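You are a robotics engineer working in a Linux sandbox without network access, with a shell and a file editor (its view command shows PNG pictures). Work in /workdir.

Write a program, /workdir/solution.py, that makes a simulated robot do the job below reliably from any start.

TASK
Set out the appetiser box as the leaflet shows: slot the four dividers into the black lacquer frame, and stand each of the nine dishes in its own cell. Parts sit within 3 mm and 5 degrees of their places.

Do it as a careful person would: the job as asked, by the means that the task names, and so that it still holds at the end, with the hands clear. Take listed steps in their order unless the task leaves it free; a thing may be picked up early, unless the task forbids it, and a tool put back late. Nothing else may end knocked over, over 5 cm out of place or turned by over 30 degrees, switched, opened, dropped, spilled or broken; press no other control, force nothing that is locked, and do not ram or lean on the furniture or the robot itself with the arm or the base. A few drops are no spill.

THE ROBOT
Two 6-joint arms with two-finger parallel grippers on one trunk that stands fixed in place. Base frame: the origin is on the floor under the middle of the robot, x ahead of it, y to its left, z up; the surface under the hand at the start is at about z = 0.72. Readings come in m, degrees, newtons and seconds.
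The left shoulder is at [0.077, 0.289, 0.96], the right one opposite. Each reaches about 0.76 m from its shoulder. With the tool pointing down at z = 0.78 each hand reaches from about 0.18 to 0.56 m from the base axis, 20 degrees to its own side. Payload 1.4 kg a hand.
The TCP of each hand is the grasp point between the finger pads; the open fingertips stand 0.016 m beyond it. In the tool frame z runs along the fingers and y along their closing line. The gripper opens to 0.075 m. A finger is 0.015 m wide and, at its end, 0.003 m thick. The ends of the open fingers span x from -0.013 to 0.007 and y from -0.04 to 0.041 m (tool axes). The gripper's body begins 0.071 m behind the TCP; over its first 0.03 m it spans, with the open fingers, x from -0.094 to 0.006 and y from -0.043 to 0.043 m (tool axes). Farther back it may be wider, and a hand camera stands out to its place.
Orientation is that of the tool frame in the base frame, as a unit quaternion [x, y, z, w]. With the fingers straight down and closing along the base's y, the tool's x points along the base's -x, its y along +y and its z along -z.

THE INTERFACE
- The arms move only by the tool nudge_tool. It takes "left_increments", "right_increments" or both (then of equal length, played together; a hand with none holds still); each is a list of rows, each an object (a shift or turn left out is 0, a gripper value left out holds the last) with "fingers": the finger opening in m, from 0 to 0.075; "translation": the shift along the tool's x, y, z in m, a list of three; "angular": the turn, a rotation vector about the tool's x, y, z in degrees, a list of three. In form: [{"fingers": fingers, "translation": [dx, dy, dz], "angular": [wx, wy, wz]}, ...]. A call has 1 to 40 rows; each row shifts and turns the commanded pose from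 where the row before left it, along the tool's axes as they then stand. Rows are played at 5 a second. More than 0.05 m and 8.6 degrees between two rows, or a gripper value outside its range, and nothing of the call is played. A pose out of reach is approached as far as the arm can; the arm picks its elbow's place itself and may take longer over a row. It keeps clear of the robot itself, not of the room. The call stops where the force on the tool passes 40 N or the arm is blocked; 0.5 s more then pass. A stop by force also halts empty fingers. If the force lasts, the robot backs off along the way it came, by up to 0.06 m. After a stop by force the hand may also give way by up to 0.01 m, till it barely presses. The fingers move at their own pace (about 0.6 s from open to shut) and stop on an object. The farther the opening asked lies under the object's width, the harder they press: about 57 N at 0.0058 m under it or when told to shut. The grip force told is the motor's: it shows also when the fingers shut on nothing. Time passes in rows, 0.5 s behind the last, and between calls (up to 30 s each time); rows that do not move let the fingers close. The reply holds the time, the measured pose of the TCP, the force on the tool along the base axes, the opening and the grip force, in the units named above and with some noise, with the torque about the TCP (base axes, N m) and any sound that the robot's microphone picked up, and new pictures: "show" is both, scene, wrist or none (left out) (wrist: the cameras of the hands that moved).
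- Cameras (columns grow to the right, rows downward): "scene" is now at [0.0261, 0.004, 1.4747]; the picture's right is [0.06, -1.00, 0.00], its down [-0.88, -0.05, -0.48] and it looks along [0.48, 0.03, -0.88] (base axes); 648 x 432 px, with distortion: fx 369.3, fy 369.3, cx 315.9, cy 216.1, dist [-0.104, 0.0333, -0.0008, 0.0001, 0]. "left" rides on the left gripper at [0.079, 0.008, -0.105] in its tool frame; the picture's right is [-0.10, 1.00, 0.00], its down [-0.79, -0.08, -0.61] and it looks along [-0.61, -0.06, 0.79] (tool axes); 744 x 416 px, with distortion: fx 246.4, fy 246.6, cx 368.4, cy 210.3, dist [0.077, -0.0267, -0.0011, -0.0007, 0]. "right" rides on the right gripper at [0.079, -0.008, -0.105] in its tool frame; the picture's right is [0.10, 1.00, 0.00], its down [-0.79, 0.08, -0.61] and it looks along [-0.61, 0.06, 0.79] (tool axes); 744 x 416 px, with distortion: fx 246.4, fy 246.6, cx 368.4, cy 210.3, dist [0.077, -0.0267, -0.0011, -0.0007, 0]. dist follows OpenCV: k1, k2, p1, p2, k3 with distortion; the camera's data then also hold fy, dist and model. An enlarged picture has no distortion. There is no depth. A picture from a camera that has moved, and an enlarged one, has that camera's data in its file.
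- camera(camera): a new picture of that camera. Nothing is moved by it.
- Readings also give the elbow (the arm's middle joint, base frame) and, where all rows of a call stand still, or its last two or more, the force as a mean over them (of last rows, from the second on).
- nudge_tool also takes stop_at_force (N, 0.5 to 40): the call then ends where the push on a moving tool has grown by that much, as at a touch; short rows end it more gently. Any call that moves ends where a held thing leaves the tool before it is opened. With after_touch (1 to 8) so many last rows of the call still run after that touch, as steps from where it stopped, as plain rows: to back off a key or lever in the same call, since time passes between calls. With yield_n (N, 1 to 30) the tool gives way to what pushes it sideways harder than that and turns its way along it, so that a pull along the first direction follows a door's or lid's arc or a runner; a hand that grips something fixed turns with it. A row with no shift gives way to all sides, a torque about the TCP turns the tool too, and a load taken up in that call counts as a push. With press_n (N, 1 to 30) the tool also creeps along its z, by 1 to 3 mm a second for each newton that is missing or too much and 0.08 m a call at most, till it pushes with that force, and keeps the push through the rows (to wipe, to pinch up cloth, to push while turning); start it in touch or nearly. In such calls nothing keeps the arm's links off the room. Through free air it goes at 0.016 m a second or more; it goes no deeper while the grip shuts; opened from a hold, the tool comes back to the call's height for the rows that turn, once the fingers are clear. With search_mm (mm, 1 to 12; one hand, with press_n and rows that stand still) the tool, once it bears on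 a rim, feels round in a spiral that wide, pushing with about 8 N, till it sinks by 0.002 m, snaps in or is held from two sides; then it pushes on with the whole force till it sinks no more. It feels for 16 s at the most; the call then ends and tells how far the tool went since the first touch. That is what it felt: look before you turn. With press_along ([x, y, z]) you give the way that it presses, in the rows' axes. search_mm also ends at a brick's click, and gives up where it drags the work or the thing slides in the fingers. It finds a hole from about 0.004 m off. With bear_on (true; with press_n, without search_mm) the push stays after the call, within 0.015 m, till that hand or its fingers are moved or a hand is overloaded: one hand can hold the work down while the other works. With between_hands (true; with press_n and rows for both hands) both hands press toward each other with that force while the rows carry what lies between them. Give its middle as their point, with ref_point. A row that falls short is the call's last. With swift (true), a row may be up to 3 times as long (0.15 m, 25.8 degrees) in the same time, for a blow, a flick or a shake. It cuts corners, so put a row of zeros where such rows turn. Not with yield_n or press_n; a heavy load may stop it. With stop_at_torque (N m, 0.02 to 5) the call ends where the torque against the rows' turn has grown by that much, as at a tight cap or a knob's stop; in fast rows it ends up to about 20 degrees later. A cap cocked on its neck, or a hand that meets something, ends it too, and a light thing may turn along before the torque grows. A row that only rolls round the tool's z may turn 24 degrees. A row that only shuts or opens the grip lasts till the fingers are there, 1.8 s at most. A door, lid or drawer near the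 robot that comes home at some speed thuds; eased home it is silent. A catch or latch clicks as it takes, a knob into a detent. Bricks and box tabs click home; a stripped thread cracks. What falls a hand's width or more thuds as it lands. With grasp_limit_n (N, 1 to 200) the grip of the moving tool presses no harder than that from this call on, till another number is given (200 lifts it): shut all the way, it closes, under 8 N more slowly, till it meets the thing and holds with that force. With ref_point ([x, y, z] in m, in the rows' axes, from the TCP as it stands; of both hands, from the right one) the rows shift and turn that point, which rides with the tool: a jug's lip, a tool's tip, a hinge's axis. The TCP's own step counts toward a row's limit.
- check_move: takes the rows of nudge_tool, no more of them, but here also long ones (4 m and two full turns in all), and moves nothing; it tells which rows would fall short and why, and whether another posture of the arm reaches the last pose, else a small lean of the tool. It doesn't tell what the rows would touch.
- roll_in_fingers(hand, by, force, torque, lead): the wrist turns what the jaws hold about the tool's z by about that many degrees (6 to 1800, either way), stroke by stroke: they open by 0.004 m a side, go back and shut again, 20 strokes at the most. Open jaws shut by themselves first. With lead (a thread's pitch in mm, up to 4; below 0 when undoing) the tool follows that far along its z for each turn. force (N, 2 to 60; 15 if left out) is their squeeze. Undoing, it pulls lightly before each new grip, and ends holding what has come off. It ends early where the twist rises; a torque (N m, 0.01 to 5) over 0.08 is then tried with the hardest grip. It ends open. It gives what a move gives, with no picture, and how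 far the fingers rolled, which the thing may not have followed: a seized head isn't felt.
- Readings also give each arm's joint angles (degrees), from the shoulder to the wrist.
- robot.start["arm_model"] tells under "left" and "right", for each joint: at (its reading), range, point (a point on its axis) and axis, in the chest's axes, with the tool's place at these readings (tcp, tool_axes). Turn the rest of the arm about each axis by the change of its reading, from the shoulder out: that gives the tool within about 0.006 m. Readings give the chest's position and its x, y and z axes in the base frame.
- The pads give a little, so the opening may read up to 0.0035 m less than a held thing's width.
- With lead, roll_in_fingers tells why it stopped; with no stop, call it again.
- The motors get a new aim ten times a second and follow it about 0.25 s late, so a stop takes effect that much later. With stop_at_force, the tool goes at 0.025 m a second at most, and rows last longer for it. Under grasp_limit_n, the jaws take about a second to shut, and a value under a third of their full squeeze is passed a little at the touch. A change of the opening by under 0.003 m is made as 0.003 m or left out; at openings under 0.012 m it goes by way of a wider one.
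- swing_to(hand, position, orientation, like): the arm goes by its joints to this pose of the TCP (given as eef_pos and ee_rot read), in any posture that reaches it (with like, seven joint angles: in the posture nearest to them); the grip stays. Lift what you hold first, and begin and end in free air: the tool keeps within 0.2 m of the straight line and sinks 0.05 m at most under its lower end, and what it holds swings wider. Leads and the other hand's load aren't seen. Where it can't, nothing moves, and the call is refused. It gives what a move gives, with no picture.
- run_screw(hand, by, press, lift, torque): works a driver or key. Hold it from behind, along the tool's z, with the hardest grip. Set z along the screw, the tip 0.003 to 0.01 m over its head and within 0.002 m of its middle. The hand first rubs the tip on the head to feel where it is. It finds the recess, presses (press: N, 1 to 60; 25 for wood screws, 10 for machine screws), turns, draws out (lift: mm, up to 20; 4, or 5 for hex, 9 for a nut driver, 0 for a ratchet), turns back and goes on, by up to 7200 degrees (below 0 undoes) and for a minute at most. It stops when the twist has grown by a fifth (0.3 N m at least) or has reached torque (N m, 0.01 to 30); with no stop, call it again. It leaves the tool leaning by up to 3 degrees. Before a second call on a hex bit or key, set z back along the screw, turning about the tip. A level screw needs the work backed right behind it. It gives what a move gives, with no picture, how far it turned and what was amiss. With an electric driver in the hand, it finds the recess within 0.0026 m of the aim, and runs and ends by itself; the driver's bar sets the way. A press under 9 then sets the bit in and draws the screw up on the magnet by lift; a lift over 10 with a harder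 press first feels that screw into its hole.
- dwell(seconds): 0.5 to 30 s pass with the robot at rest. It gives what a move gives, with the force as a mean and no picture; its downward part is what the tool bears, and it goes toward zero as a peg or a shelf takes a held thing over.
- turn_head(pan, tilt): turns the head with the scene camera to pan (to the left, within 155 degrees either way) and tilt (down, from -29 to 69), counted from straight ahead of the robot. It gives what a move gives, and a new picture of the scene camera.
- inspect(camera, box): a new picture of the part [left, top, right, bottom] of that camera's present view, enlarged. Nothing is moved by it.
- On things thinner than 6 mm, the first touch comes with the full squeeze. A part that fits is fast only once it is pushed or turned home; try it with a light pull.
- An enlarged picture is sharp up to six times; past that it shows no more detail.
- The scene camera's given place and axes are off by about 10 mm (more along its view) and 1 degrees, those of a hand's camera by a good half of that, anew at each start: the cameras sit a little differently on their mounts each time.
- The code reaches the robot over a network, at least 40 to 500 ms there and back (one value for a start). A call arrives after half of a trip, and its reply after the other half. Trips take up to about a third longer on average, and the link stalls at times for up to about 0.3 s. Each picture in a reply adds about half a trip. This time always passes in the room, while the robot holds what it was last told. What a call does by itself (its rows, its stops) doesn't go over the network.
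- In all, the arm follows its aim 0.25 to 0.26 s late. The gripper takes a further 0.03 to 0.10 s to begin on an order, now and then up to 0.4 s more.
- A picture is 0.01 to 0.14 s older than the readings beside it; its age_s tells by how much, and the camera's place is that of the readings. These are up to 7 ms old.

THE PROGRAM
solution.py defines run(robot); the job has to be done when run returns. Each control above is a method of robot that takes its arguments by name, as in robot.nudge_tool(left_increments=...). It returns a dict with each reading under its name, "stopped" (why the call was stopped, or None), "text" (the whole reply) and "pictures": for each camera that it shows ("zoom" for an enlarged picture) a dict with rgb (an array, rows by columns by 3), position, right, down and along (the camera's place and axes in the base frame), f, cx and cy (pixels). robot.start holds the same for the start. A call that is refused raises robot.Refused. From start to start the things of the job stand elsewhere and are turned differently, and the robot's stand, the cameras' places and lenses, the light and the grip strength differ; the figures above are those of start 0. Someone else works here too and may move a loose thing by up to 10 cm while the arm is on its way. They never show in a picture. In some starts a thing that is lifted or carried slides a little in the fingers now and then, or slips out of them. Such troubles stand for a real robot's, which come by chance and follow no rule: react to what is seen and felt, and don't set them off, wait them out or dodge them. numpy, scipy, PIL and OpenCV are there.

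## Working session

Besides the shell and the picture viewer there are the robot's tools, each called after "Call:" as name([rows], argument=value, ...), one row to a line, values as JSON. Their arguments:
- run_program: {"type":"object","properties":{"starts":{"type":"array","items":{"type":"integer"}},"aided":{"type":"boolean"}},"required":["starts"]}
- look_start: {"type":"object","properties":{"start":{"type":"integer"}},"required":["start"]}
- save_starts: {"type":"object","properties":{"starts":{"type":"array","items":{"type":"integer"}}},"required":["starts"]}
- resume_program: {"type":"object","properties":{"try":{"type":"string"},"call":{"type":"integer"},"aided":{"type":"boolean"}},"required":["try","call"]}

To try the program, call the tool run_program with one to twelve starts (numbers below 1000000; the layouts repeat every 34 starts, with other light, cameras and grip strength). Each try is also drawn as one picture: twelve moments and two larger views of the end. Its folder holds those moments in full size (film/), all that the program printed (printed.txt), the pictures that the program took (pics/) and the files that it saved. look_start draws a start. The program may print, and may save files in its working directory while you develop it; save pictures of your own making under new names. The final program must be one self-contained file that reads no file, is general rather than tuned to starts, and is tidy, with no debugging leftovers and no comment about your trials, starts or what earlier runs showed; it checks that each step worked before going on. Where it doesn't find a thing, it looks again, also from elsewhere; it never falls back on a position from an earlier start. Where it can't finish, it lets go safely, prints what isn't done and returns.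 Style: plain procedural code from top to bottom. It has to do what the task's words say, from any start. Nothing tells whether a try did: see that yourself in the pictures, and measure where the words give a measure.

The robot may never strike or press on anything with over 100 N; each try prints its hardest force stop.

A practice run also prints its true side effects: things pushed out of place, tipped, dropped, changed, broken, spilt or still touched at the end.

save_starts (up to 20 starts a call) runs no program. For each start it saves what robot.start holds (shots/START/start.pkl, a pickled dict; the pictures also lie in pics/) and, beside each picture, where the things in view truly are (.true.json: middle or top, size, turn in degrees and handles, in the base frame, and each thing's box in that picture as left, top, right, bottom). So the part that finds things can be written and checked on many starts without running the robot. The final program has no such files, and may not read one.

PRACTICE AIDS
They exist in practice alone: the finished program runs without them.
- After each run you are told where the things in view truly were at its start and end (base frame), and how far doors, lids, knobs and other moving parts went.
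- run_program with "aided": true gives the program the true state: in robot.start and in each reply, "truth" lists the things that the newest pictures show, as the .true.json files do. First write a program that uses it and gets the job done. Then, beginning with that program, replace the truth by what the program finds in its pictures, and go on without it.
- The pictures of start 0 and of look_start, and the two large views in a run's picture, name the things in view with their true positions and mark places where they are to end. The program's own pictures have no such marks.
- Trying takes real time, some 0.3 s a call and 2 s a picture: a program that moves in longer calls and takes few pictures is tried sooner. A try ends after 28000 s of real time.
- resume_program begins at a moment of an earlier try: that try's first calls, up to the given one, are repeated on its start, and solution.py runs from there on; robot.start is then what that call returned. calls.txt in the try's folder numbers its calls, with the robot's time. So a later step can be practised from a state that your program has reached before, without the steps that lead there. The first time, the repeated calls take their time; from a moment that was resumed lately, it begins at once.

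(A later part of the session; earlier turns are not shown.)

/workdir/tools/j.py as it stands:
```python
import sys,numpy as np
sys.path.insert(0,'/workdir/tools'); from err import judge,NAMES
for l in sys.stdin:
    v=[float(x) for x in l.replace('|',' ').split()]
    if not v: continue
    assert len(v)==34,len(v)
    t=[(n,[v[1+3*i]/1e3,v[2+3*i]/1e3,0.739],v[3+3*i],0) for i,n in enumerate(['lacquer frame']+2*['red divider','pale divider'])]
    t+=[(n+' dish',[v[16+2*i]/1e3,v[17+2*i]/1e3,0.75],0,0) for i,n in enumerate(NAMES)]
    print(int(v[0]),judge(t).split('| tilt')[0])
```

View /workdir/runs/053_start239/film.png

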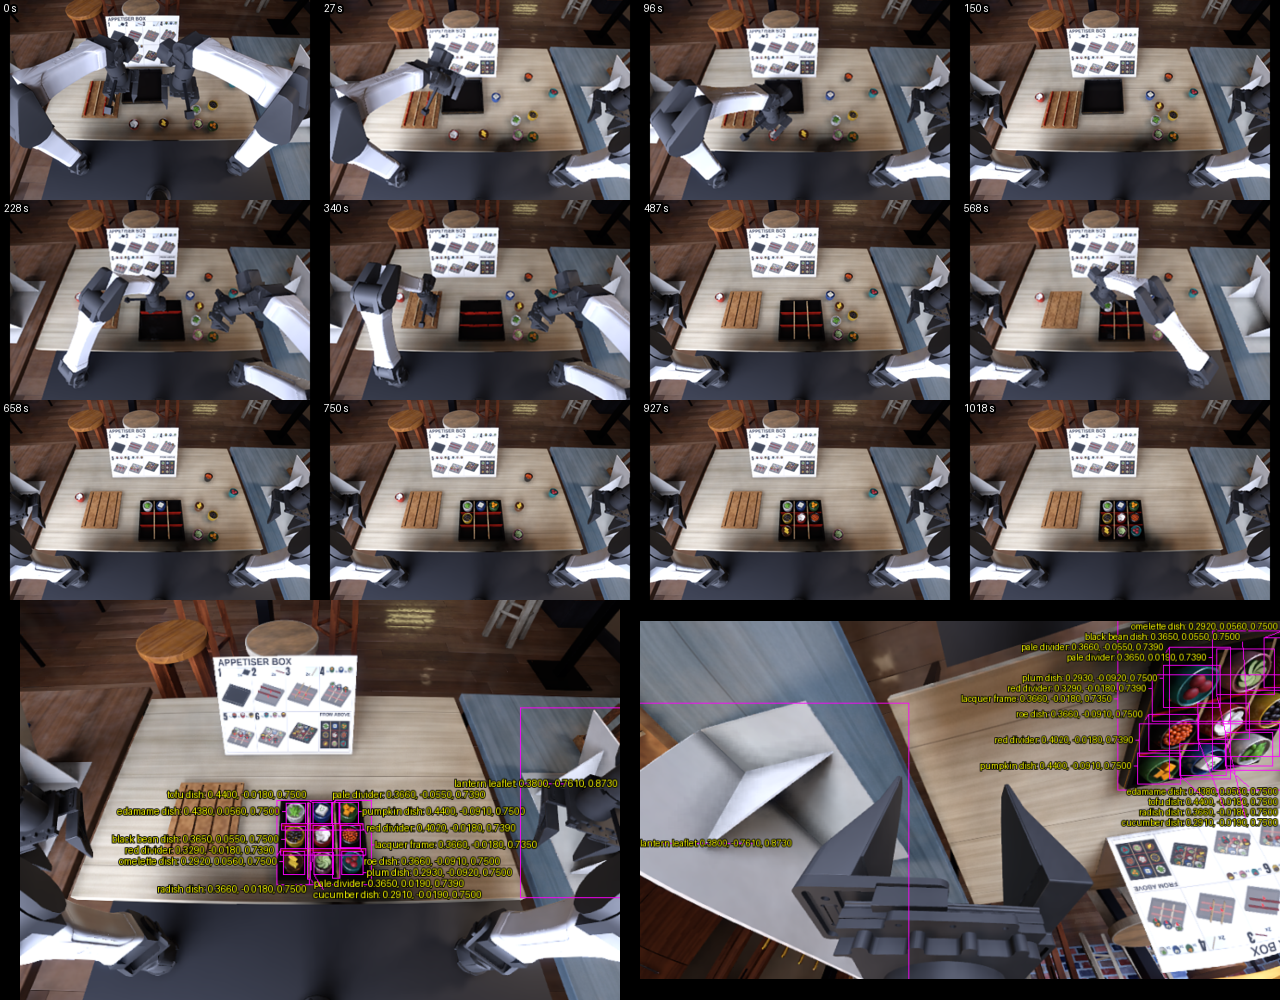

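Call:
run_program(starts=[241,242,243,244,245,246,247,248,249,250,251])

```text
start 241: the program ran to its end; ended at 717 s after 587 calls; force stops 0; side effects: none; picture: runs/054_start241/film.png
truly, at the start (base frame, m): lacquer frame middle [0.356, 0.024, 0.735], turned -15.0 degrees; red divider middle [0.39, 0.348, 0.735], turned 0.0 degrees; pale divider middle [0.39, 0.296, 0.735], turned 0.0 degrees; red divider middle [0.39, 0.244, 0.735], turned 0.0 degrees; pale divider middle [0.39, 0.192, 0.735], turned 0.0 degrees; edamame dish middle [0.575, -0.077, 0.742], turned -57.0 degrees; tofu dish middle [0.676, -0.253, 0.742], turned 12.0 degrees; pumpkin dish middle [0.53, -0.478, 0.742], turned 60.0 degrees; black bean dish middle [0.39, -0.291, 0.742], turned 86.0 degrees; radish dish middle [0.281, -0.164, 0.742], turned -99.0 degrees; roe dish middle [0.471, -0.197, 0.742], turned -113.0 degrees; omelette dish middle [0.4, -0.428, 0.742], turned 102.0 degrees; cucumber dish middle [0.572, -0.301, 0.742], turned 122.0 degrees; plum dish middle [0.285, -0.364, 0.742], turned -103.0 degrees
truly, at the end (base frame, m): lacquer frame middle [0.372, 0.009, 0.735], turned -2.0 degrees; red divider middle [0.335, 0.01, 0.739], turned -92.0 degrees; pale divider middle [0.373, 0.046, 0.739], turned -2.0 degrees; red divider middle [0.409, 0.008, 0.739], turned -92.0 degrees; pale divider middle [0.37, -0.028, 0.739], turned -2.0 degrees; edamame dish middle [0.449, 0.079, 0.75], turned -36.0 degrees; tofu dish middle [0.446, 0.006, 0.75], turned 46.0 degrees; pumpkin dish middle [0.443, -0.067, 0.75], turned 111.0 degrees; black bean dish middle [0.374, 0.082, 0.75], turned 135.0 degrees; radish dish middle [0.373, 0.009, 0.75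], turned -85.0 degrees; roe dish middle [0.368, -0.064, 0.75], turned -89.0 degrees; omelette dish middle [0.302, 0.085, 0.75], turned 180.0 degrees; cucumber dish middle [0.297, 0.012, 0.75], turned 175.0 degrees; plum dish middle [0.297, -0.062, 0.75], turned -51.0 degrees; sushi boat leaflet middle [0.38, 0.791, 0.873], turned 180.0 degrees; lantern leaflet middle [0.33, -0.811, 0.873], turned 0.0 degrees
Setback: the plum dish has gone from under the hand
The four dividers are in and the nine dishes stand in their cells.

start 242: the program ran to its end; ended at 718 s after 567 calls; force stops 0; side effects: none; picture: runs/054_start242/film.png
truly, at the start (base frame, m): lacquer frame middle [0.551, -0.078, 0.735], turned -88.0 degrees; red divider middle [0.44, 0.298, 0.735], turned 0.0 degrees; pale divider middle [0.44, 0.246, 0.735], turned 0.0 degrees; red divider middle [0.44, 0.194, 0.735], turned 0.0 degrees; pale divider middle [0.44, 0.142, 0.735], turned 0.0 degrees; edamame dish middle [0.364, -0.541, 0.742], turned 144.0 degrees; tofu dish middle [0.501, -0.273, 0.742], turned 90.0 degrees; pumpkin dish middle [0.298, -0.121, 0.742], turned -85.0 degrees; black bean dish middle [0.606, -0.26, 0.742], turned -80.0 degrees; radish dish middle [0.354, -0.313, 0.742], turned -156.0 degrees; roe dish middle [0.304, -0.204, 0.742], turned -56.0 degrees; omelette dish middle [0.263, 0.033, 0.742], turned -136.0 degrees; cucumber dish middle [0.554, -0.458, 0.742], turned 117.0 degrees; plum dish middle [0.634, -0.341, 0.742], turned 64.0 degrees; sushi boat leaflet middle [0.43, 0.741, 0.873], turned 180.0 degrees
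truly, at the end (base frame, m): lacquer frame middle [0.381, -0.032, 0.735], turned -89.0 degrees; red divider middle [0.344, -0.033, 0.739], turned -89.0 degrees; pale divider middle [0.38, 0.005, 0.739], turned 1.0 degrees; red divider middle [0.418, -0.032, 0.739], turned -89.0 degrees; pale divider middle [0.382, -0.069, 0.739], turned 1.0 degrees; edamame dish middle [0.454, 0.043, 0.75], turned -133.0 degrees; tofu dish middle [0.455, -0.031, 0.75], turned 121.0 degrees; pumpkin dish middle [0.457, -0.105, 0.75], turned -96.0 degrees; black bean dish middle [0.379, 0.042, 0.75], turned -37.0 degrees; radish dish middle [0.382, -0.032, 0.75], turned -112.0 degrees; roe dish middle [0.384, -0.106, 0.75], turned -46.0 degrees; omelette dish middle [0.306, 0.04, 0.75], turned -130.0 degrees; cucumber dish middle [0.307, -0.034, 0.75], turned -178.0 degrees; plum dish middle [0.309, -0.108, 0.75], turned 108.0 degrees; sushi boat leaflet middle [0.43, 0.741, 0.873], turned 180.0 degrees
Setback: stopped in row 6 (left hand): the held thing left the tool; the commanded pose is now the measured one
The four dividers are in and the nine dishes stand in their cells.

start 243: the program ran to its end; ended at 1041 s after 692 calls; force stops 0; side effects: none; picture: runs/054_start243/film.png
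truly, at the start (base frame, m): lacquer frame middle [0.624, 0.116, 0.735], turned -8.0 degrees; red divider middle [0.49, 0.448, 0.735], turned 0.0 degrees; pale divider middle [0.49, 0.396, 0.735], turned 0.0 degrees; red divider middle [0.49, 0.344, 0.735], turned 0.0 degrees; pale divider middle [0.49, 0.292, 0.735], turned 0.0 degrees; edamame dish middle [0.512, -0.155, 0.742], turned -163.0 degrees; tofu dish middle [0.452, -0.356, 0.742], turned 133.0 degrees; pumpkin dish middle [0.552, -0.304, 0.742], turned 16.0 degrees; black bean dish middle [0.45, -0.071, 0.742], turned 91.0 degrees; radish dish middle [0.338, -0.324, 0.742], turned 105.0 degrees; roe dish middle [0.411, -0.248, 0.742], turned -95.0 degrees; omelette dish middle [0.381, 0.011, 0.742], turned -10.0 degrees; cucumber dish middle [0.364, 0.129, 0.742], turned 116.0 degrees; plum dish middle [0.631, -0.082, 0.742], turned 78.0 degrees
truly, at the end (base frame, m): lacquer frame middle [0.373, 0.023, 0.735], turned 2.0 degrees; red divider middle [0.336, 0.022, 0.739], turned -88.0 degrees; pale divider middle [0.371, 0.06, 0.739], turned 2.0 degrees; red divider middle [0.409, 0.024, 0.739], turned -88.0 degrees; pale divider middle [0.374, -0.014, 0.739], turned 2.0 degrees; edamame dish middle [0.444, 0.098, 0.75], turned -134.0 degrees; tofu dish middle [0.446, 0.026, 0.75], turned 9.0 degrees; pumpkin dish middle [0.449, -0.048, 0.75], turned 50.0 degrees; black bean dish middle [0.37, 0.098, 0.75], turned 106.0 degrees; radish dish middle [0.373, 0.022, 0.75], turned 157.0 degrees; roe dish middle [0.376, -0.05, 0.75], turned -64.0 degrees; omelette dish middle [0.297, 0.094, 0.75], turned -5.0 degrees; cucumber dish middle [0.298, 0.02, 0.75], turned 98.0 degrees; plum dish middle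 [0.301, -0.052, 0.75], turned 104.0 degrees; lantern leaflet middle [0.43, -0.711, 0.873], turned 0.0 degrees
Setback: the black bean dish has gone from under the hand
Setback: stopped in row 4 (right hand): the held thing left the tool; the commanded pose is now the measured one
The four dividers are in and the nine dishes stand in their cells.

start 244: the program ran to its end; ended at 871 s after 637 calls; force stops 0; side effects: none; picture: runs/054_start244/film.png
truly, at the start (base frame, m): lacquer frame middle [0.571, -0.002, 0.735], turned 99.0 degrees; red divider middle [0.44, 0.348, 0.735], turned 0.0 degrees; pale divider middle [0.44, 0.296, 0.735], turned 0.0 degrees; red divider middle [0.44, 0.244, 0.735], turned 0.0 degrees; pale divider middle [0.44, 0.192, 0.735], turned 0.0 degrees; edamame dish middle [0.266, -0.212, 0.742], turned -47.0 degrees; tofu dish middle [0.702, -0.34, 0.742], turned -170.0 degrees; pumpkin dish middle [0.26, -0.129, 0.742], turned -80.0 degrees; black bean dish middle [0.316, -0.377, 0.742], turned 17.0 degrees; radish dish middle [0.345, -0.465, 0.742], turned -22.0 degrees; roe dish middle [0.658, -0.247, 0.742], turned -107.0 degrees; omelette dish middle [0.364, -0.023, 0.742], turned 159.0 degrees; cucumber dish middle [0.466, -0.21, 0.742], turned -34.0 degrees; plum dish middle [0.475, -0.373, 0.742], turned 115.0 degrees
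truly, at the end (base frame, m): lacquer frame middle [0.428, 0.011, 0.735], turned 91.0 degrees; red divider middle [0.391, 0.01, 0.739], turned -89.0 degrees; pale divider middle [0.427, 0.048, 0.739], turned 1.0 degrees; red divider middle [0.465, 0.012, 0.739], turned -88.0 degrees; pale divider middle [0.429, -0.025, 0.739], turned 2.0 degrees; edamame dish middle [0.5, 0.086, 0.75], turned -7.0 degrees; tofu dish middle [0.501, 0.014, 0.75], turned -132.0 degrees; pumpkin dish middle [0.502, -0.061, 0.75], turned -114.0 degrees; black bean dish middle [0.426, 0.085, 0.75], turned 51.0 degrees; radish dish middle [0.428, 0.012, 0.75], turned 45.0 degrees; roe dish middle [0.431, -0.063, 0.75], turned -78.0 degrees; omelette dish middle [0.353, 0.081, 0.75], turned 169.0 degrees; cucumber dish middle [0.356, 0.01, 0.75], turned 1.0 degrees; plum dish middle [0.358, -0.064, 0.75], turned 164.0 degrees; lantern leaflet middle [0.38, -0.811, 0.873], turned 0.0 degrees; sushi boat leaflet middle [0.43, 0.791, 0.873], turned 180.0 degrees
Setback: the radish dish has gone from under the hand
The four dividers are in and the nine dishes stand in their cells.

start 245: the program ran to its end; ended at 858 s after 565 calls; force stops 0; side effects: none; picture: runs/054_start245/film.png
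truly, at the start (base frame, m): lacquer frame middle [0.574, 0.001, 0.735], turned 175.0 degrees; red divider middle [0.44, 0.348, 0.735], turned 0.0 degrees; pale divider middle [0.44, 0.296, 0.735], turned 0.0 degrees; red divider middle [0.44, 0.244, 0.735], turned 0.0 degrees; pale divider middle [0.44, 0.192, 0.735], turned 0.0 degrees; edamame dish middle [0.406, -0.345, 0.742], turned -16.0 degrees; tofu dish middle [0.399, -0.463, 0.742], turned -32.0 degrees; pumpkin dish middle [0.275, -0.262, 0.742], turned 95.0 degrees; black bean dish middle [0.591, -0.381, 0.742], turned -96.0 degrees; radish dish middle [0.318, -0.166, 0.742], turned 13.0 degrees; roe dish middle [0.502, -0.327, 0.742], turned -96.0 degrees; omelette dish middle [0.659, -0.243, 0.742], turned 30.0 degrees; cucumber dish middle [0.299, 0.011, 0.742], turned -58.0 degrees; plum dish middle [0.407, -0.223, 0.742], turned -173.0 degrees
truly, at the end (base frame, m): lacquer frame middle [0.383, 0.01, 0.735], turned 179.0 degrees; red divider middle [0.346, 0.01, 0.739], turned -91.0 degrees; pale divider middle [0.384, 0.047, 0.739], turned -1.0 degrees; red divider middle [0.42, 0.009, 0.739], turned -91.0 degrees; pale divider middle [0.383, -0.027, 0.739], turned -1.0 degrees; edamame dish middle [0.458, 0.081, 0.75], turned 33.0 degrees; tofu dish middle [0.457, 0.008, 0.75], turned 31.0 degrees; pumpkin dish middle [0.455, -0.065, 0.75], turned 76.0 degrees; black bean dish middle [0.385, 0.083, 0.75], turned -39.0 degrees; radish dish middle [0.383, 0.01, 0.75], turned 30.0 degrees; roe dish middle [0.383, -0.063, 0.75], turned -57.0 degrees; omelette dish middle [0.311, 0.084, 0.75], turned 80.0 degrees; cucumber dish middle [0.311, 0.011, 0.75], turned -59.0 degrees; plum dish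 middle [0.309, -0.062, 0.75], turned -142.0 degrees; lantern leaflet middle [0.38, -0.811, 0.873], turned 0.0 degrees; sushi boat leaflet middle [0.43, 0.791, 0.873], turned 180.0 degrees
The four dividers are in and the nine dishes stand in their cells.

start 246: the program ran to its end; ended at 869 s after 646 calls; force stops 0; side effects: none; picture: runs/054_start246/film.png
truly, at the start (base frame, m): lacquer frame middle [0.619, 0.015, 0.735], turned -97.0 degrees; red divider middle [0.54, 0.348, 0.735], turned 0.0 degrees; pale divider middle [0.54, 0.296, 0.735], turned 0.0 degrees; red divider middle [0.54, 0.244, 0.735], turned 0.0 degrees; pale divider middle [0.54, 0.192, 0.735], turned 0.0 degrees; edamame dish middle [0.428, -0.224, 0.742], turned -77.0 degrees; tofu dish middle [0.559, -0.346, 0.742], turned -109.0 degrees; pumpkin dish middle [0.39, -0.046, 0.742], turned -87.0 degrees; black bean dish middle [0.679, -0.183, 0.742], turned 135.0 degrees; radish dish middle [0.456, -0.432, 0.742], turned -44.0 degrees; roe dish middle [0.783, -0.203, 0.742], turned 144.0 degrees; omelette dish middle [0.657, -0.342, 0.742], turned -178.0 degrees; cucumber dish middle [0.358, -0.132, 0.742], turned -113.0 degrees; plum dish middle [0.747, -0.386, 0.742], turned 47.0 degrees
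truly, at the end (base frame, m): lacquer frame middle [0.428, -0.025, 0.735], turned -90.0 degrees; red divider middle [0.391, -0.025, 0.739], turned -90.0 degrees; pale divider middle [0.428, 0.012, 0.739], turned 0.0 degrees; red divider middle [0.465, -0.025, 0.739], turned -90.0 degrees; pale divider middle [0.428, -0.062, 0.739], turned 0.0 degrees; edamame dish middle [0.501, 0.048, 0.75], turned -51.0 degrees; tofu dish middle [0.502, -0.026, 0.75], turned -72.0 degrees; pumpkin dish middle [0.501, -0.1, 0.75], turned -100.0 degrees; black bean dish middle [0.427, 0.049, 0.75], turned 167.0 degrees; radish dish middle [0.429, -0.026, 0.75], turned 11.0 degrees; roe dish middle [0.428, -0.099, 0.75], turned 154.0 degrees; omelette dish middle [0.355, 0.049, 0.75], turned -125.0 degrees; cucumber dish middle [0.355, -0.025, 0.75], turned -99.0 degrees; plum dish middle [0.353, -0.099, 0.75], turned 89.0 degrees
The four dividers are in and the nine dishes stand in their cells.

start 247: the program ran to its end; ended at 805 s after 623 calls; force stops 0; side effects: none; picture: runs/054_start247/film.png
truly, at the start (base frame, m): lacquer frame middle [0.445, -0.043, 0.735], turned 75.0 degrees; red divider middle [0.49, 0.298, 0.735], turned 0.0 degrees; pale divider middle [0.49, 0.246, 0.735], turned 0.0 degrees; red divider middle [0.49, 0.194, 0.735], turned 0.0 degrees; pale divider middle [0.49, 0.142, 0.735], turned 0.0 degrees; edamame dish middle [0.345, -0.337, 0.742], turned -175.0 degrees; tofu dish middle [0.662, -0.16, 0.742], turned 65.0 degrees; pumpkin dish middle [0.393, -0.246, 0.742], turned -150.0 degrees; black bean dish middle [0.552, -0.462, 0.742], turned -118.0 degrees; radish dish middle [0.309, -0.483, 0.742], turned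 23.0 degrees; roe dish middle [0.652, -0.339, 0.742], turned 113.0 degrees; omelette dish middle [0.434, -0.486, 0.742], turned -23.0 degrees; cucumber dish middle [0.561, -0.276, 0.742], turned 83.0 degrees; plum dish middle [0.493, -0.373, 0.742], turned -162.0 degrees; sushi boat leaflet middle [0.48, 0.741, 0.873], turned 180.0 degrees
truly, at the end (base frame, m): lacquer frame middle [0.383, -0.038, 0.735], turned 87.0 degrees; red divider middle [0.346, -0.036, 0.739], turned -93.0 degrees; pale divider middle [0.385, -0.001, 0.739], turned -3.0 degrees; red divider middle [0.42, -0.04, 0.739], turned -93.0 degrees; pale divider middle [0.382, -0.075, 0.739], turned -3.0 degrees; edamame dish middle [0.459, 0.03, 0.75], turned -131.0 degrees; tofu dish middle [0.457, -0.041, 0.75], turned 94.0 degrees; pumpkin dish middle [0.454, -0.113, 0.75], turned -134.0 degrees; black bean dish middle [0.387, 0.036, 0.75], turned -56.0 degrees; radish dish middle [0.384, -0.038, 0.75], turned 95.0 degrees; roe dish middle [0.38, -0.111, 0.75], turned 151.0 degrees; omelette dish middle [0.313, 0.037, 0.75], turned 54.0 degrees; cucumber dish middle [0.31, -0.035, 0.75], turned 125.0 degrees; plum dish middle [0.308, -0.109, 0.75], turned -116.0 degrees; sushi boat leaflet middle [0.48, 0.741, 0.873], turned 180.0 degrees
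The four dividers are in and the nine dishes stand in their cells.

start 248: the program ran to its end; ended at 913 s after 769 calls; force stops 0; side effects: none; picture: runs/054_start248/film.png
truly, at the start (base frame, m): lacquer frame middle [0.491, 0.019, 0.735], turned -98.0 degrees; red divider middle [0.39, 0.348, 0.735], turned 0.0 degrees; pale divider middle [0.39, 0.296, 0.735], turned 0.0 degrees; red divider middle [0.39, 0.244, 0.735], turned 0.0 degrees; pale divider middle [0.39, 0.192, 0.735], turned 0.0 degrees; edamame dish middle [0.343, -0.28, 0.742], turned -52.0 degrees; tofu dish middle [0.223, -0.144, 0.742], turned -98.0 degrees; pumpkin dish middle [0.245, -0.24, 0.742], turned 69.0 degrees; black bean dish middle [0.431, -0.299, 0.742], turned 168.0 degrees; radish dish middle [0.363, -0.404, 0.742], turned -48.0 degrees; roe dish middle [0.541, -0.373, 0.742], turned 125.0 degrees; omelette dish middle [0.233, -0.379, 0.742], turned -63.0 degrees; cucumber dish middle [0.277, 0.058, 0.742], turned 137.0 degrees; plum dish middle [0.434, -0.166, 0.742], turned -101.0 degrees
truly, at the end (base frame, m): lacquer frame middle [0.389, 0.0, 0.735], turned -90.0 degrees; red divider middle [0.352, 0.0, 0.739], turned -90.0 degrees; pale divider middle [0.388, 0.036, 0.739], turned 0.0 degrees; red divider middle [0.425, 0.0, 0.739], turned -90.0 degrees; pale divider middle [0.389, -0.037, 0.739], turned 0.0 degrees; edamame dish middle [0.461, 0.074, 0.75], turned 6.0 degrees; tofu dish middle [0.461, -0.002, 0.75], turned 163.0 degrees; pumpkin dish middle [0.461, -0.074, 0.75], turned 21.0 degrees; black bean dish middle [0.388, 0.073, 0.75], turned -143.0 degrees; radish dish middle [0.388, 0.0, 0.75], turned 15.0 degrees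; roe dish middle [0.388, -0.072, 0.75], turned 169.0 degrees; omelette dish middle [0.316, 0.075, 0.75], turned 11.0 degrees; cucumber dish middle [0.316, 0.001, 0.75], turned 128.0 degrees; plum dish middle [0.316, -0.074, 0.75], turned -78.0 degrees; sushi boat leaflet middle [0.38, 0.791, 0.873], turned 180.0 degrees; lantern leaflet middle [0.33, -0.811, 0.873], turned 0.0 degrees
Setback: the edamame dish does not stand in its cell
The four dividers are in and the nine dishes stand in their cells.

start 249: the program ran to its end; ended at 904 s after 687 calls; force stops 0; side effects: none; picture: runs/054_start249/film.png
truly, at the start (base frame, m): lacquer frame middle [0.519, 0.149, 0.735], turned 88.0 degrees; red divider middle [0.44, 0.448, 0.735], turned 0.0 degrees; pale divider middle [0.44, 0.396, 0.735], turned 0.0 degrees; red divider middle [0.44, 0.344, 0.735], turned 0.0 degrees; pale divider middle [0.44, 0.292, 0.735], turned 0.0 degrees; edamame dish middle [0.624, -0.078, 0.742], turned 31.0 degrees; tofu dish middle [0.635, -0.277, 0.742], turned 167.0 degrees; pumpkin dish middle [0.543, -0.183, 0.742], turned 67.0 degrees; black bean dish middle [0.351, -0.199, 0.742], turned -166.0 degrees; radish dish middle [0.349, -0.053, 0.742], turned -108.0 degrees; roe dish middle [0.449, -0.095, 0.742], turned -42.0 degrees; omelette dish middle [0.454, -0.347, 0.742], turned -59.0 degrees; cucumber dish middle [0.28, 0.038, 0.742], turned 157.0 degrees; plum dish middle [0.343, -0.302, 0.742], turned -150.0 degrees; lantern leaflet middle [0.38, -0.711, 0.873], turned 0.0 degrees
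truly, at the end (base frame, m): lacquer frame middle [0.386, -0.028, 0.735], turned 89.0 degrees; red divider middle [0.349, -0.027, 0.739], turned -91.0 degrees; pale divider middle [0.387, 0.009, 0.739], turned -1.0 degrees; red divider middle [0.423, -0.028, 0.739], turned -91.0 degrees; pale divider middle [0.386, -0.065, 0.739], turned -1.0 degrees; edamame dish middle [0.46, 0.045, 0.75], turned 69.0 degrees; tofu dish middle [0.459, -0.029, 0.75], turned -161.0 degrees; pumpkin dish middle [0.458, -0.103, 0.75], turned 81.0 degrees; black bean dish middle [0.386, 0.047, 0.75], turned -172.0 degrees; radish dish middle [0.387, -0.028, 0.75], turned -109.0 degrees; roe dish middle [0.385, -0.102, 0.75], turned -38.0 degrees; omelette dish middle [0.314, 0.047, 0.75], turned 2.0 degrees; cucumber dish middle [0.312, -0.028, 0.75], turned 100.0 degrees; plum dish middle [0.312, -0.101, 0.75], turned -109.0 degrees; lantern leaflet middle [0.38, -0.711, 0.873], turned 0.0 degrees
Setback: the black bean dish has gone from under the hand
The four dividers are in and the nine dishes stand in their cells.

start 250: the program ran to its end; ended at 742 s after 552 calls; force stops 0; side effects: none; picture: runs/054_start250/film.png
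truly, at the start (base frame, m): lacquer frame middle [0.535, -0.024, 0.735], turned 36.0 degrees; red divider middle [0.44, 0.348, 0.735], turned 0.0 degrees; pale divider middle [0.44, 0.296, 0.735], turned 0.0 degrees; red divider middle [0.44, 0.244, 0.735], turned 0.0 degrees; pale divider middle [0.44, 0.192, 0.735], turned 0.0 degrees; edamame dish middle [0.467, -0.302, 0.742], turned 63.0 degrees; tofu dish middle [0.265, -0.286, 0.742], turned -68.0 degrees; pumpkin dish middle [0.368, -0.309, 0.742], turned -122.0 degrees; black bean dish middle [0.616, -0.298, 0.742], turned 140.0 degrees; radish dish middle [0.334, -0.421, 0.742], turned 131.0 degrees; roe dish middle [0.317, -0.021, 0.742], turned -7.0 degrees; omelette dish middle [0.314, -0.182, 0.742], turned 162.0 degrees; cucumber dish middle [0.259, -0.102, 0.742], turned 74.0 degrees; plum dish middle [0.504, -0.444, 0.742], turned 23.0 degrees; sushi boat leaflet middle [0.43, 0.791, 0.873], turned 180.0 degrees
truly, at the end (base frame, m): lacquer frame middle [0.439, 0.0, 0.735], turned 7.0 degrees; red divider middle [0.403, -0.004, 0.739], turned -83.0 degrees; pale divider middle [0.434, 0.037, 0.739], turned 7.0 degrees; red divider middle [0.476, 0.004, 0.739], turned -83.0 degrees; pale divider middle [0.444, -0.036, 0.739], turned 7.0 degrees; edamame dish middle [0.503, 0.081, 0.75], turned 105.0 degrees; tofu dish middle [0.512, 0.01, 0.75], turned -116.0 degrees; pumpkin dish middle [0.521, -0.064, 0.75], turned -91.0 degrees; black bean dish middle [0.43, 0.074, 0.75], turned -174.0 degrees; radish dish middle [0.44, 0.0, 0.75], turned -162.0 degrees; roe dish middle [0.448, -0.072, 0.75], turned -24.0 degrees; omelette dish middle [0.357, 0.066, 0.75], turned -173.0 degrees;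 cucumber dish middle [0.366, -0.009, 0.75], turned 73.0 degrees; plum dish middle [0.376, -0.082, 0.75], turned 79.0 degrees; lantern leaflet middle [0.38, -0.811, 0.873], turned 0.0 degrees
The four dividers are in and the nine dishes stand in their cells.

start 251: the program ran to its end; ended at 976 s after 735 calls; force stops 0; side effects: none; picture: runs/054_start251/film.png
truly, at the start (base frame, m): lacquer frame middle [0.557, 0.115, 0.735], turned -97.0 degrees; red divider middle [0.54, 0.448, 0.735], turned 0.0 degrees; pale divider middle [0.54, 0.396, 0.735], turned 0.0 degrees; red divider middle [0.54, 0.344, 0.735], turned 0.0 degrees; pale divider middle [0.54, 0.292, 0.735], turned 0.0 degrees; edamame dish middle [0.461, -0.235, 0.742], turned 23.0 degrees; tofu dish middle [0.641, -0.129, 0.742], turned -95.0 degrees; pumpkin dish middle [0.568, -0.107, 0.742], turned -92.0 degrees; black bean dish middle [0.39, -0.084, 0.742], turned -120.0 degrees; radish dish middle [0.535, -0.402, 0.742], turned 172.0 degrees; roe dish middle [0.47, -0.07, 0.742], turned -173.0 degrees; omelette dish middle [0.702, -0.371, 0.742], turned -53.0 degrees; cucumber dish middle [0.383, -0.321, 0.742], turned 123.0 degrees; plum dish middle [0.73, -0.122, 0.742], turned -29.0 degrees
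truly, at the end (base frame, m): lacquer frame middle [0.412, -0.015, 0.735], turned -90.0 degrees; red divider middle [0.375, -0.015, 0.739], turned -90.0 degrees; pale divider middle [0.412, 0.022, 0.739], turned 0.0 degrees; red divider middle [0.449, -0.015, 0.739], turned -90.0 degrees; pale divider middle [0.413, -0.052, 0.739], turned 0.0 degrees; edamame dish middle [0.485, 0.059, 0.75], turned 55.0 degrees; tofu dish middle [0.484, -0.015, 0.75], turned -77.0 degrees; pumpkin dish middle [0.485, -0.087, 0.75], turned -85.0 degrees; black bean dish middle [0.413, 0.059, 0.75], turned -108.0 degrees; radish dish middle [0.413, -0.016, 0.75], turned -137.0 degrees; roe dish middle [0.414, -0.088, 0.75], turned -171.0 degrees; omelette dish middle [0.339, 0.057, 0.75], turned 25.0 degrees; cucumber dish middle [0.338, -0.015, 0.75], turned 172.0 degrees; plum dish middle [0.34, -0.089, 0.75], turned -6.0 degrees; lantern leaflet middle [0.48, -0.711, 0.873], turned 0.0 degrees
The four dividers are in and the nine dishes stand in their cells.
```

```bash
cd /workdir && python3 tools/j.py <<'E'
241 372 9 -2 335 10 -92 373 46 -2 409 8 -92 370 -28 -2 | 449 79 446 6 443 -67 374 82 373 9 368 -64 302 85 297 12 297 -62
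242 381 -32 -89 344 -33 -89 380 5 1 418 -32 -89 382 -69 1 | 454 43 455 -31 457 -105 379 42 382 -32 384 -106 306 40 307 -34 309 -108
243 373 23 2 336 22 -88 371 60 2 409 24 -88 374 -14 2 | 444 98 446 26 449 -48 370 98 373 22 376 -50 297 94 298 20 301 -52
244 428 11 91 391 10 -89 427 48 1 465 12 -88 429 -25 2 | 500 86 501 14 502 -61 426 85 428 12 431 -63 353 81 356 10 358 -64
245 383 10 179 346 10 -91 384 47 -1 420 9 -91 383 -27 -1 | 458 81 457 8 455 -65 385 83 383 10 383 -63 311 84 311 11 309 -62
246 428 -25 -90 391 -25 -90 428 12 0 465 -25 -90 428 -62 0 | 501 48 502 -26 501 -100 427 49 429 -26 428 -99 355 49 355 -25 353 -99
247 383 -38 87 346 -36 -93 385 -1 -3 420 -40 -93 382 -75 -3 | 459 30 457 -41 454 -113 387 36 384 -38 380 -111 313 37 310 -35 308 -109
248 389 0 -90 352 0 -90 388 36 0 425 0 -90 389 -37 0 | 461 74 461 -2 461 -74 388 73 388 0 388 -72 316 75 316 1 316 -74
249 386 -28 89 349 -27 -91 387 9 -1 423 -28 -91 386 -65 -1 | 460 45 459 -29 458 -103 386 47 387 -28 385 -102 314 47 312 -28 312 -101
250 439 0 7 403 -4 -83 434 37 7 476 4 -83 444 -36 7 | 503 81 512 10 521 -64 430 74 440 0 448 -72 357 66 366 -9 376 -82
251 412 -15 -90 375 -15 -90 412 22 0 449 -15 -90 413 -52 0 | 485 59 484 -15 485 -87 413 59 413 -16 414 -88 339 57 338 -15 340 -89
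E
python3 - <<'E'
import cv2,glob,numpy as np
tiles=[]
for d in sorted(glob.glob('/workdir/runs/05[34]_*'))[::2]:
    f=sorted(glob.glob(d+'/pics/*_scene.png'),key=lambda p:int(p.split('/')[-1].split('_')[0]))[-1]
    im=cv2.imread(f)[20:320,230:430]; tiles.append(cv2.resize(im,None,fx=1.6,fy=1.6,interpolation=cv2.INTER_CUBIC))
cv2.imwrite('/tmp/ends.png',np.vstack([np.hstack(tiles[:6]),np.hstack(tiles[6:12])]))
E
```

```text
241 dish max 1.8 (cucumber) mean 1.0 | 4 bars max 0.8 mm 0 deg 
242 dish max 1.8 (roe) mean 1.1 | 4 bars max 0.7 mm 0 deg 
243 dish max 1.8 (black bean) mean 1.0 | 4 bars max 0.8 mm 0 deg 
244 dish max 2.1 (omelette) mean 1.3 | 4 bars max 0.8 mm 1 deg 
245 dish max 1.4 (cucumber) mean 0.8 | 4 bars max 0.7 mm 0 deg 
246 dish max 1.8 (plum) mean 1.1 | 4 bars max 0.3 mm 0 deg 
247 dish max 2.6 (pumpkin) mean 1.5 | 4 bars max 1.0 mm 0 deg 
248 dish max 2.4 (tofu) mean 1.4 | 4 bars max 1.2 mm 0 deg 
249 dish max 2.1 (black bean) mean 1.0 | 4 bars max 0.7 mm 0 deg 
250 dish max 2.2 (omelette) mean 0.9 | 4 bars max 0.8 mm 0 deg 
251 dish max 2.0 (roe) mean 1.3 | 4 bars max 1.1 mm 0 deg 
```

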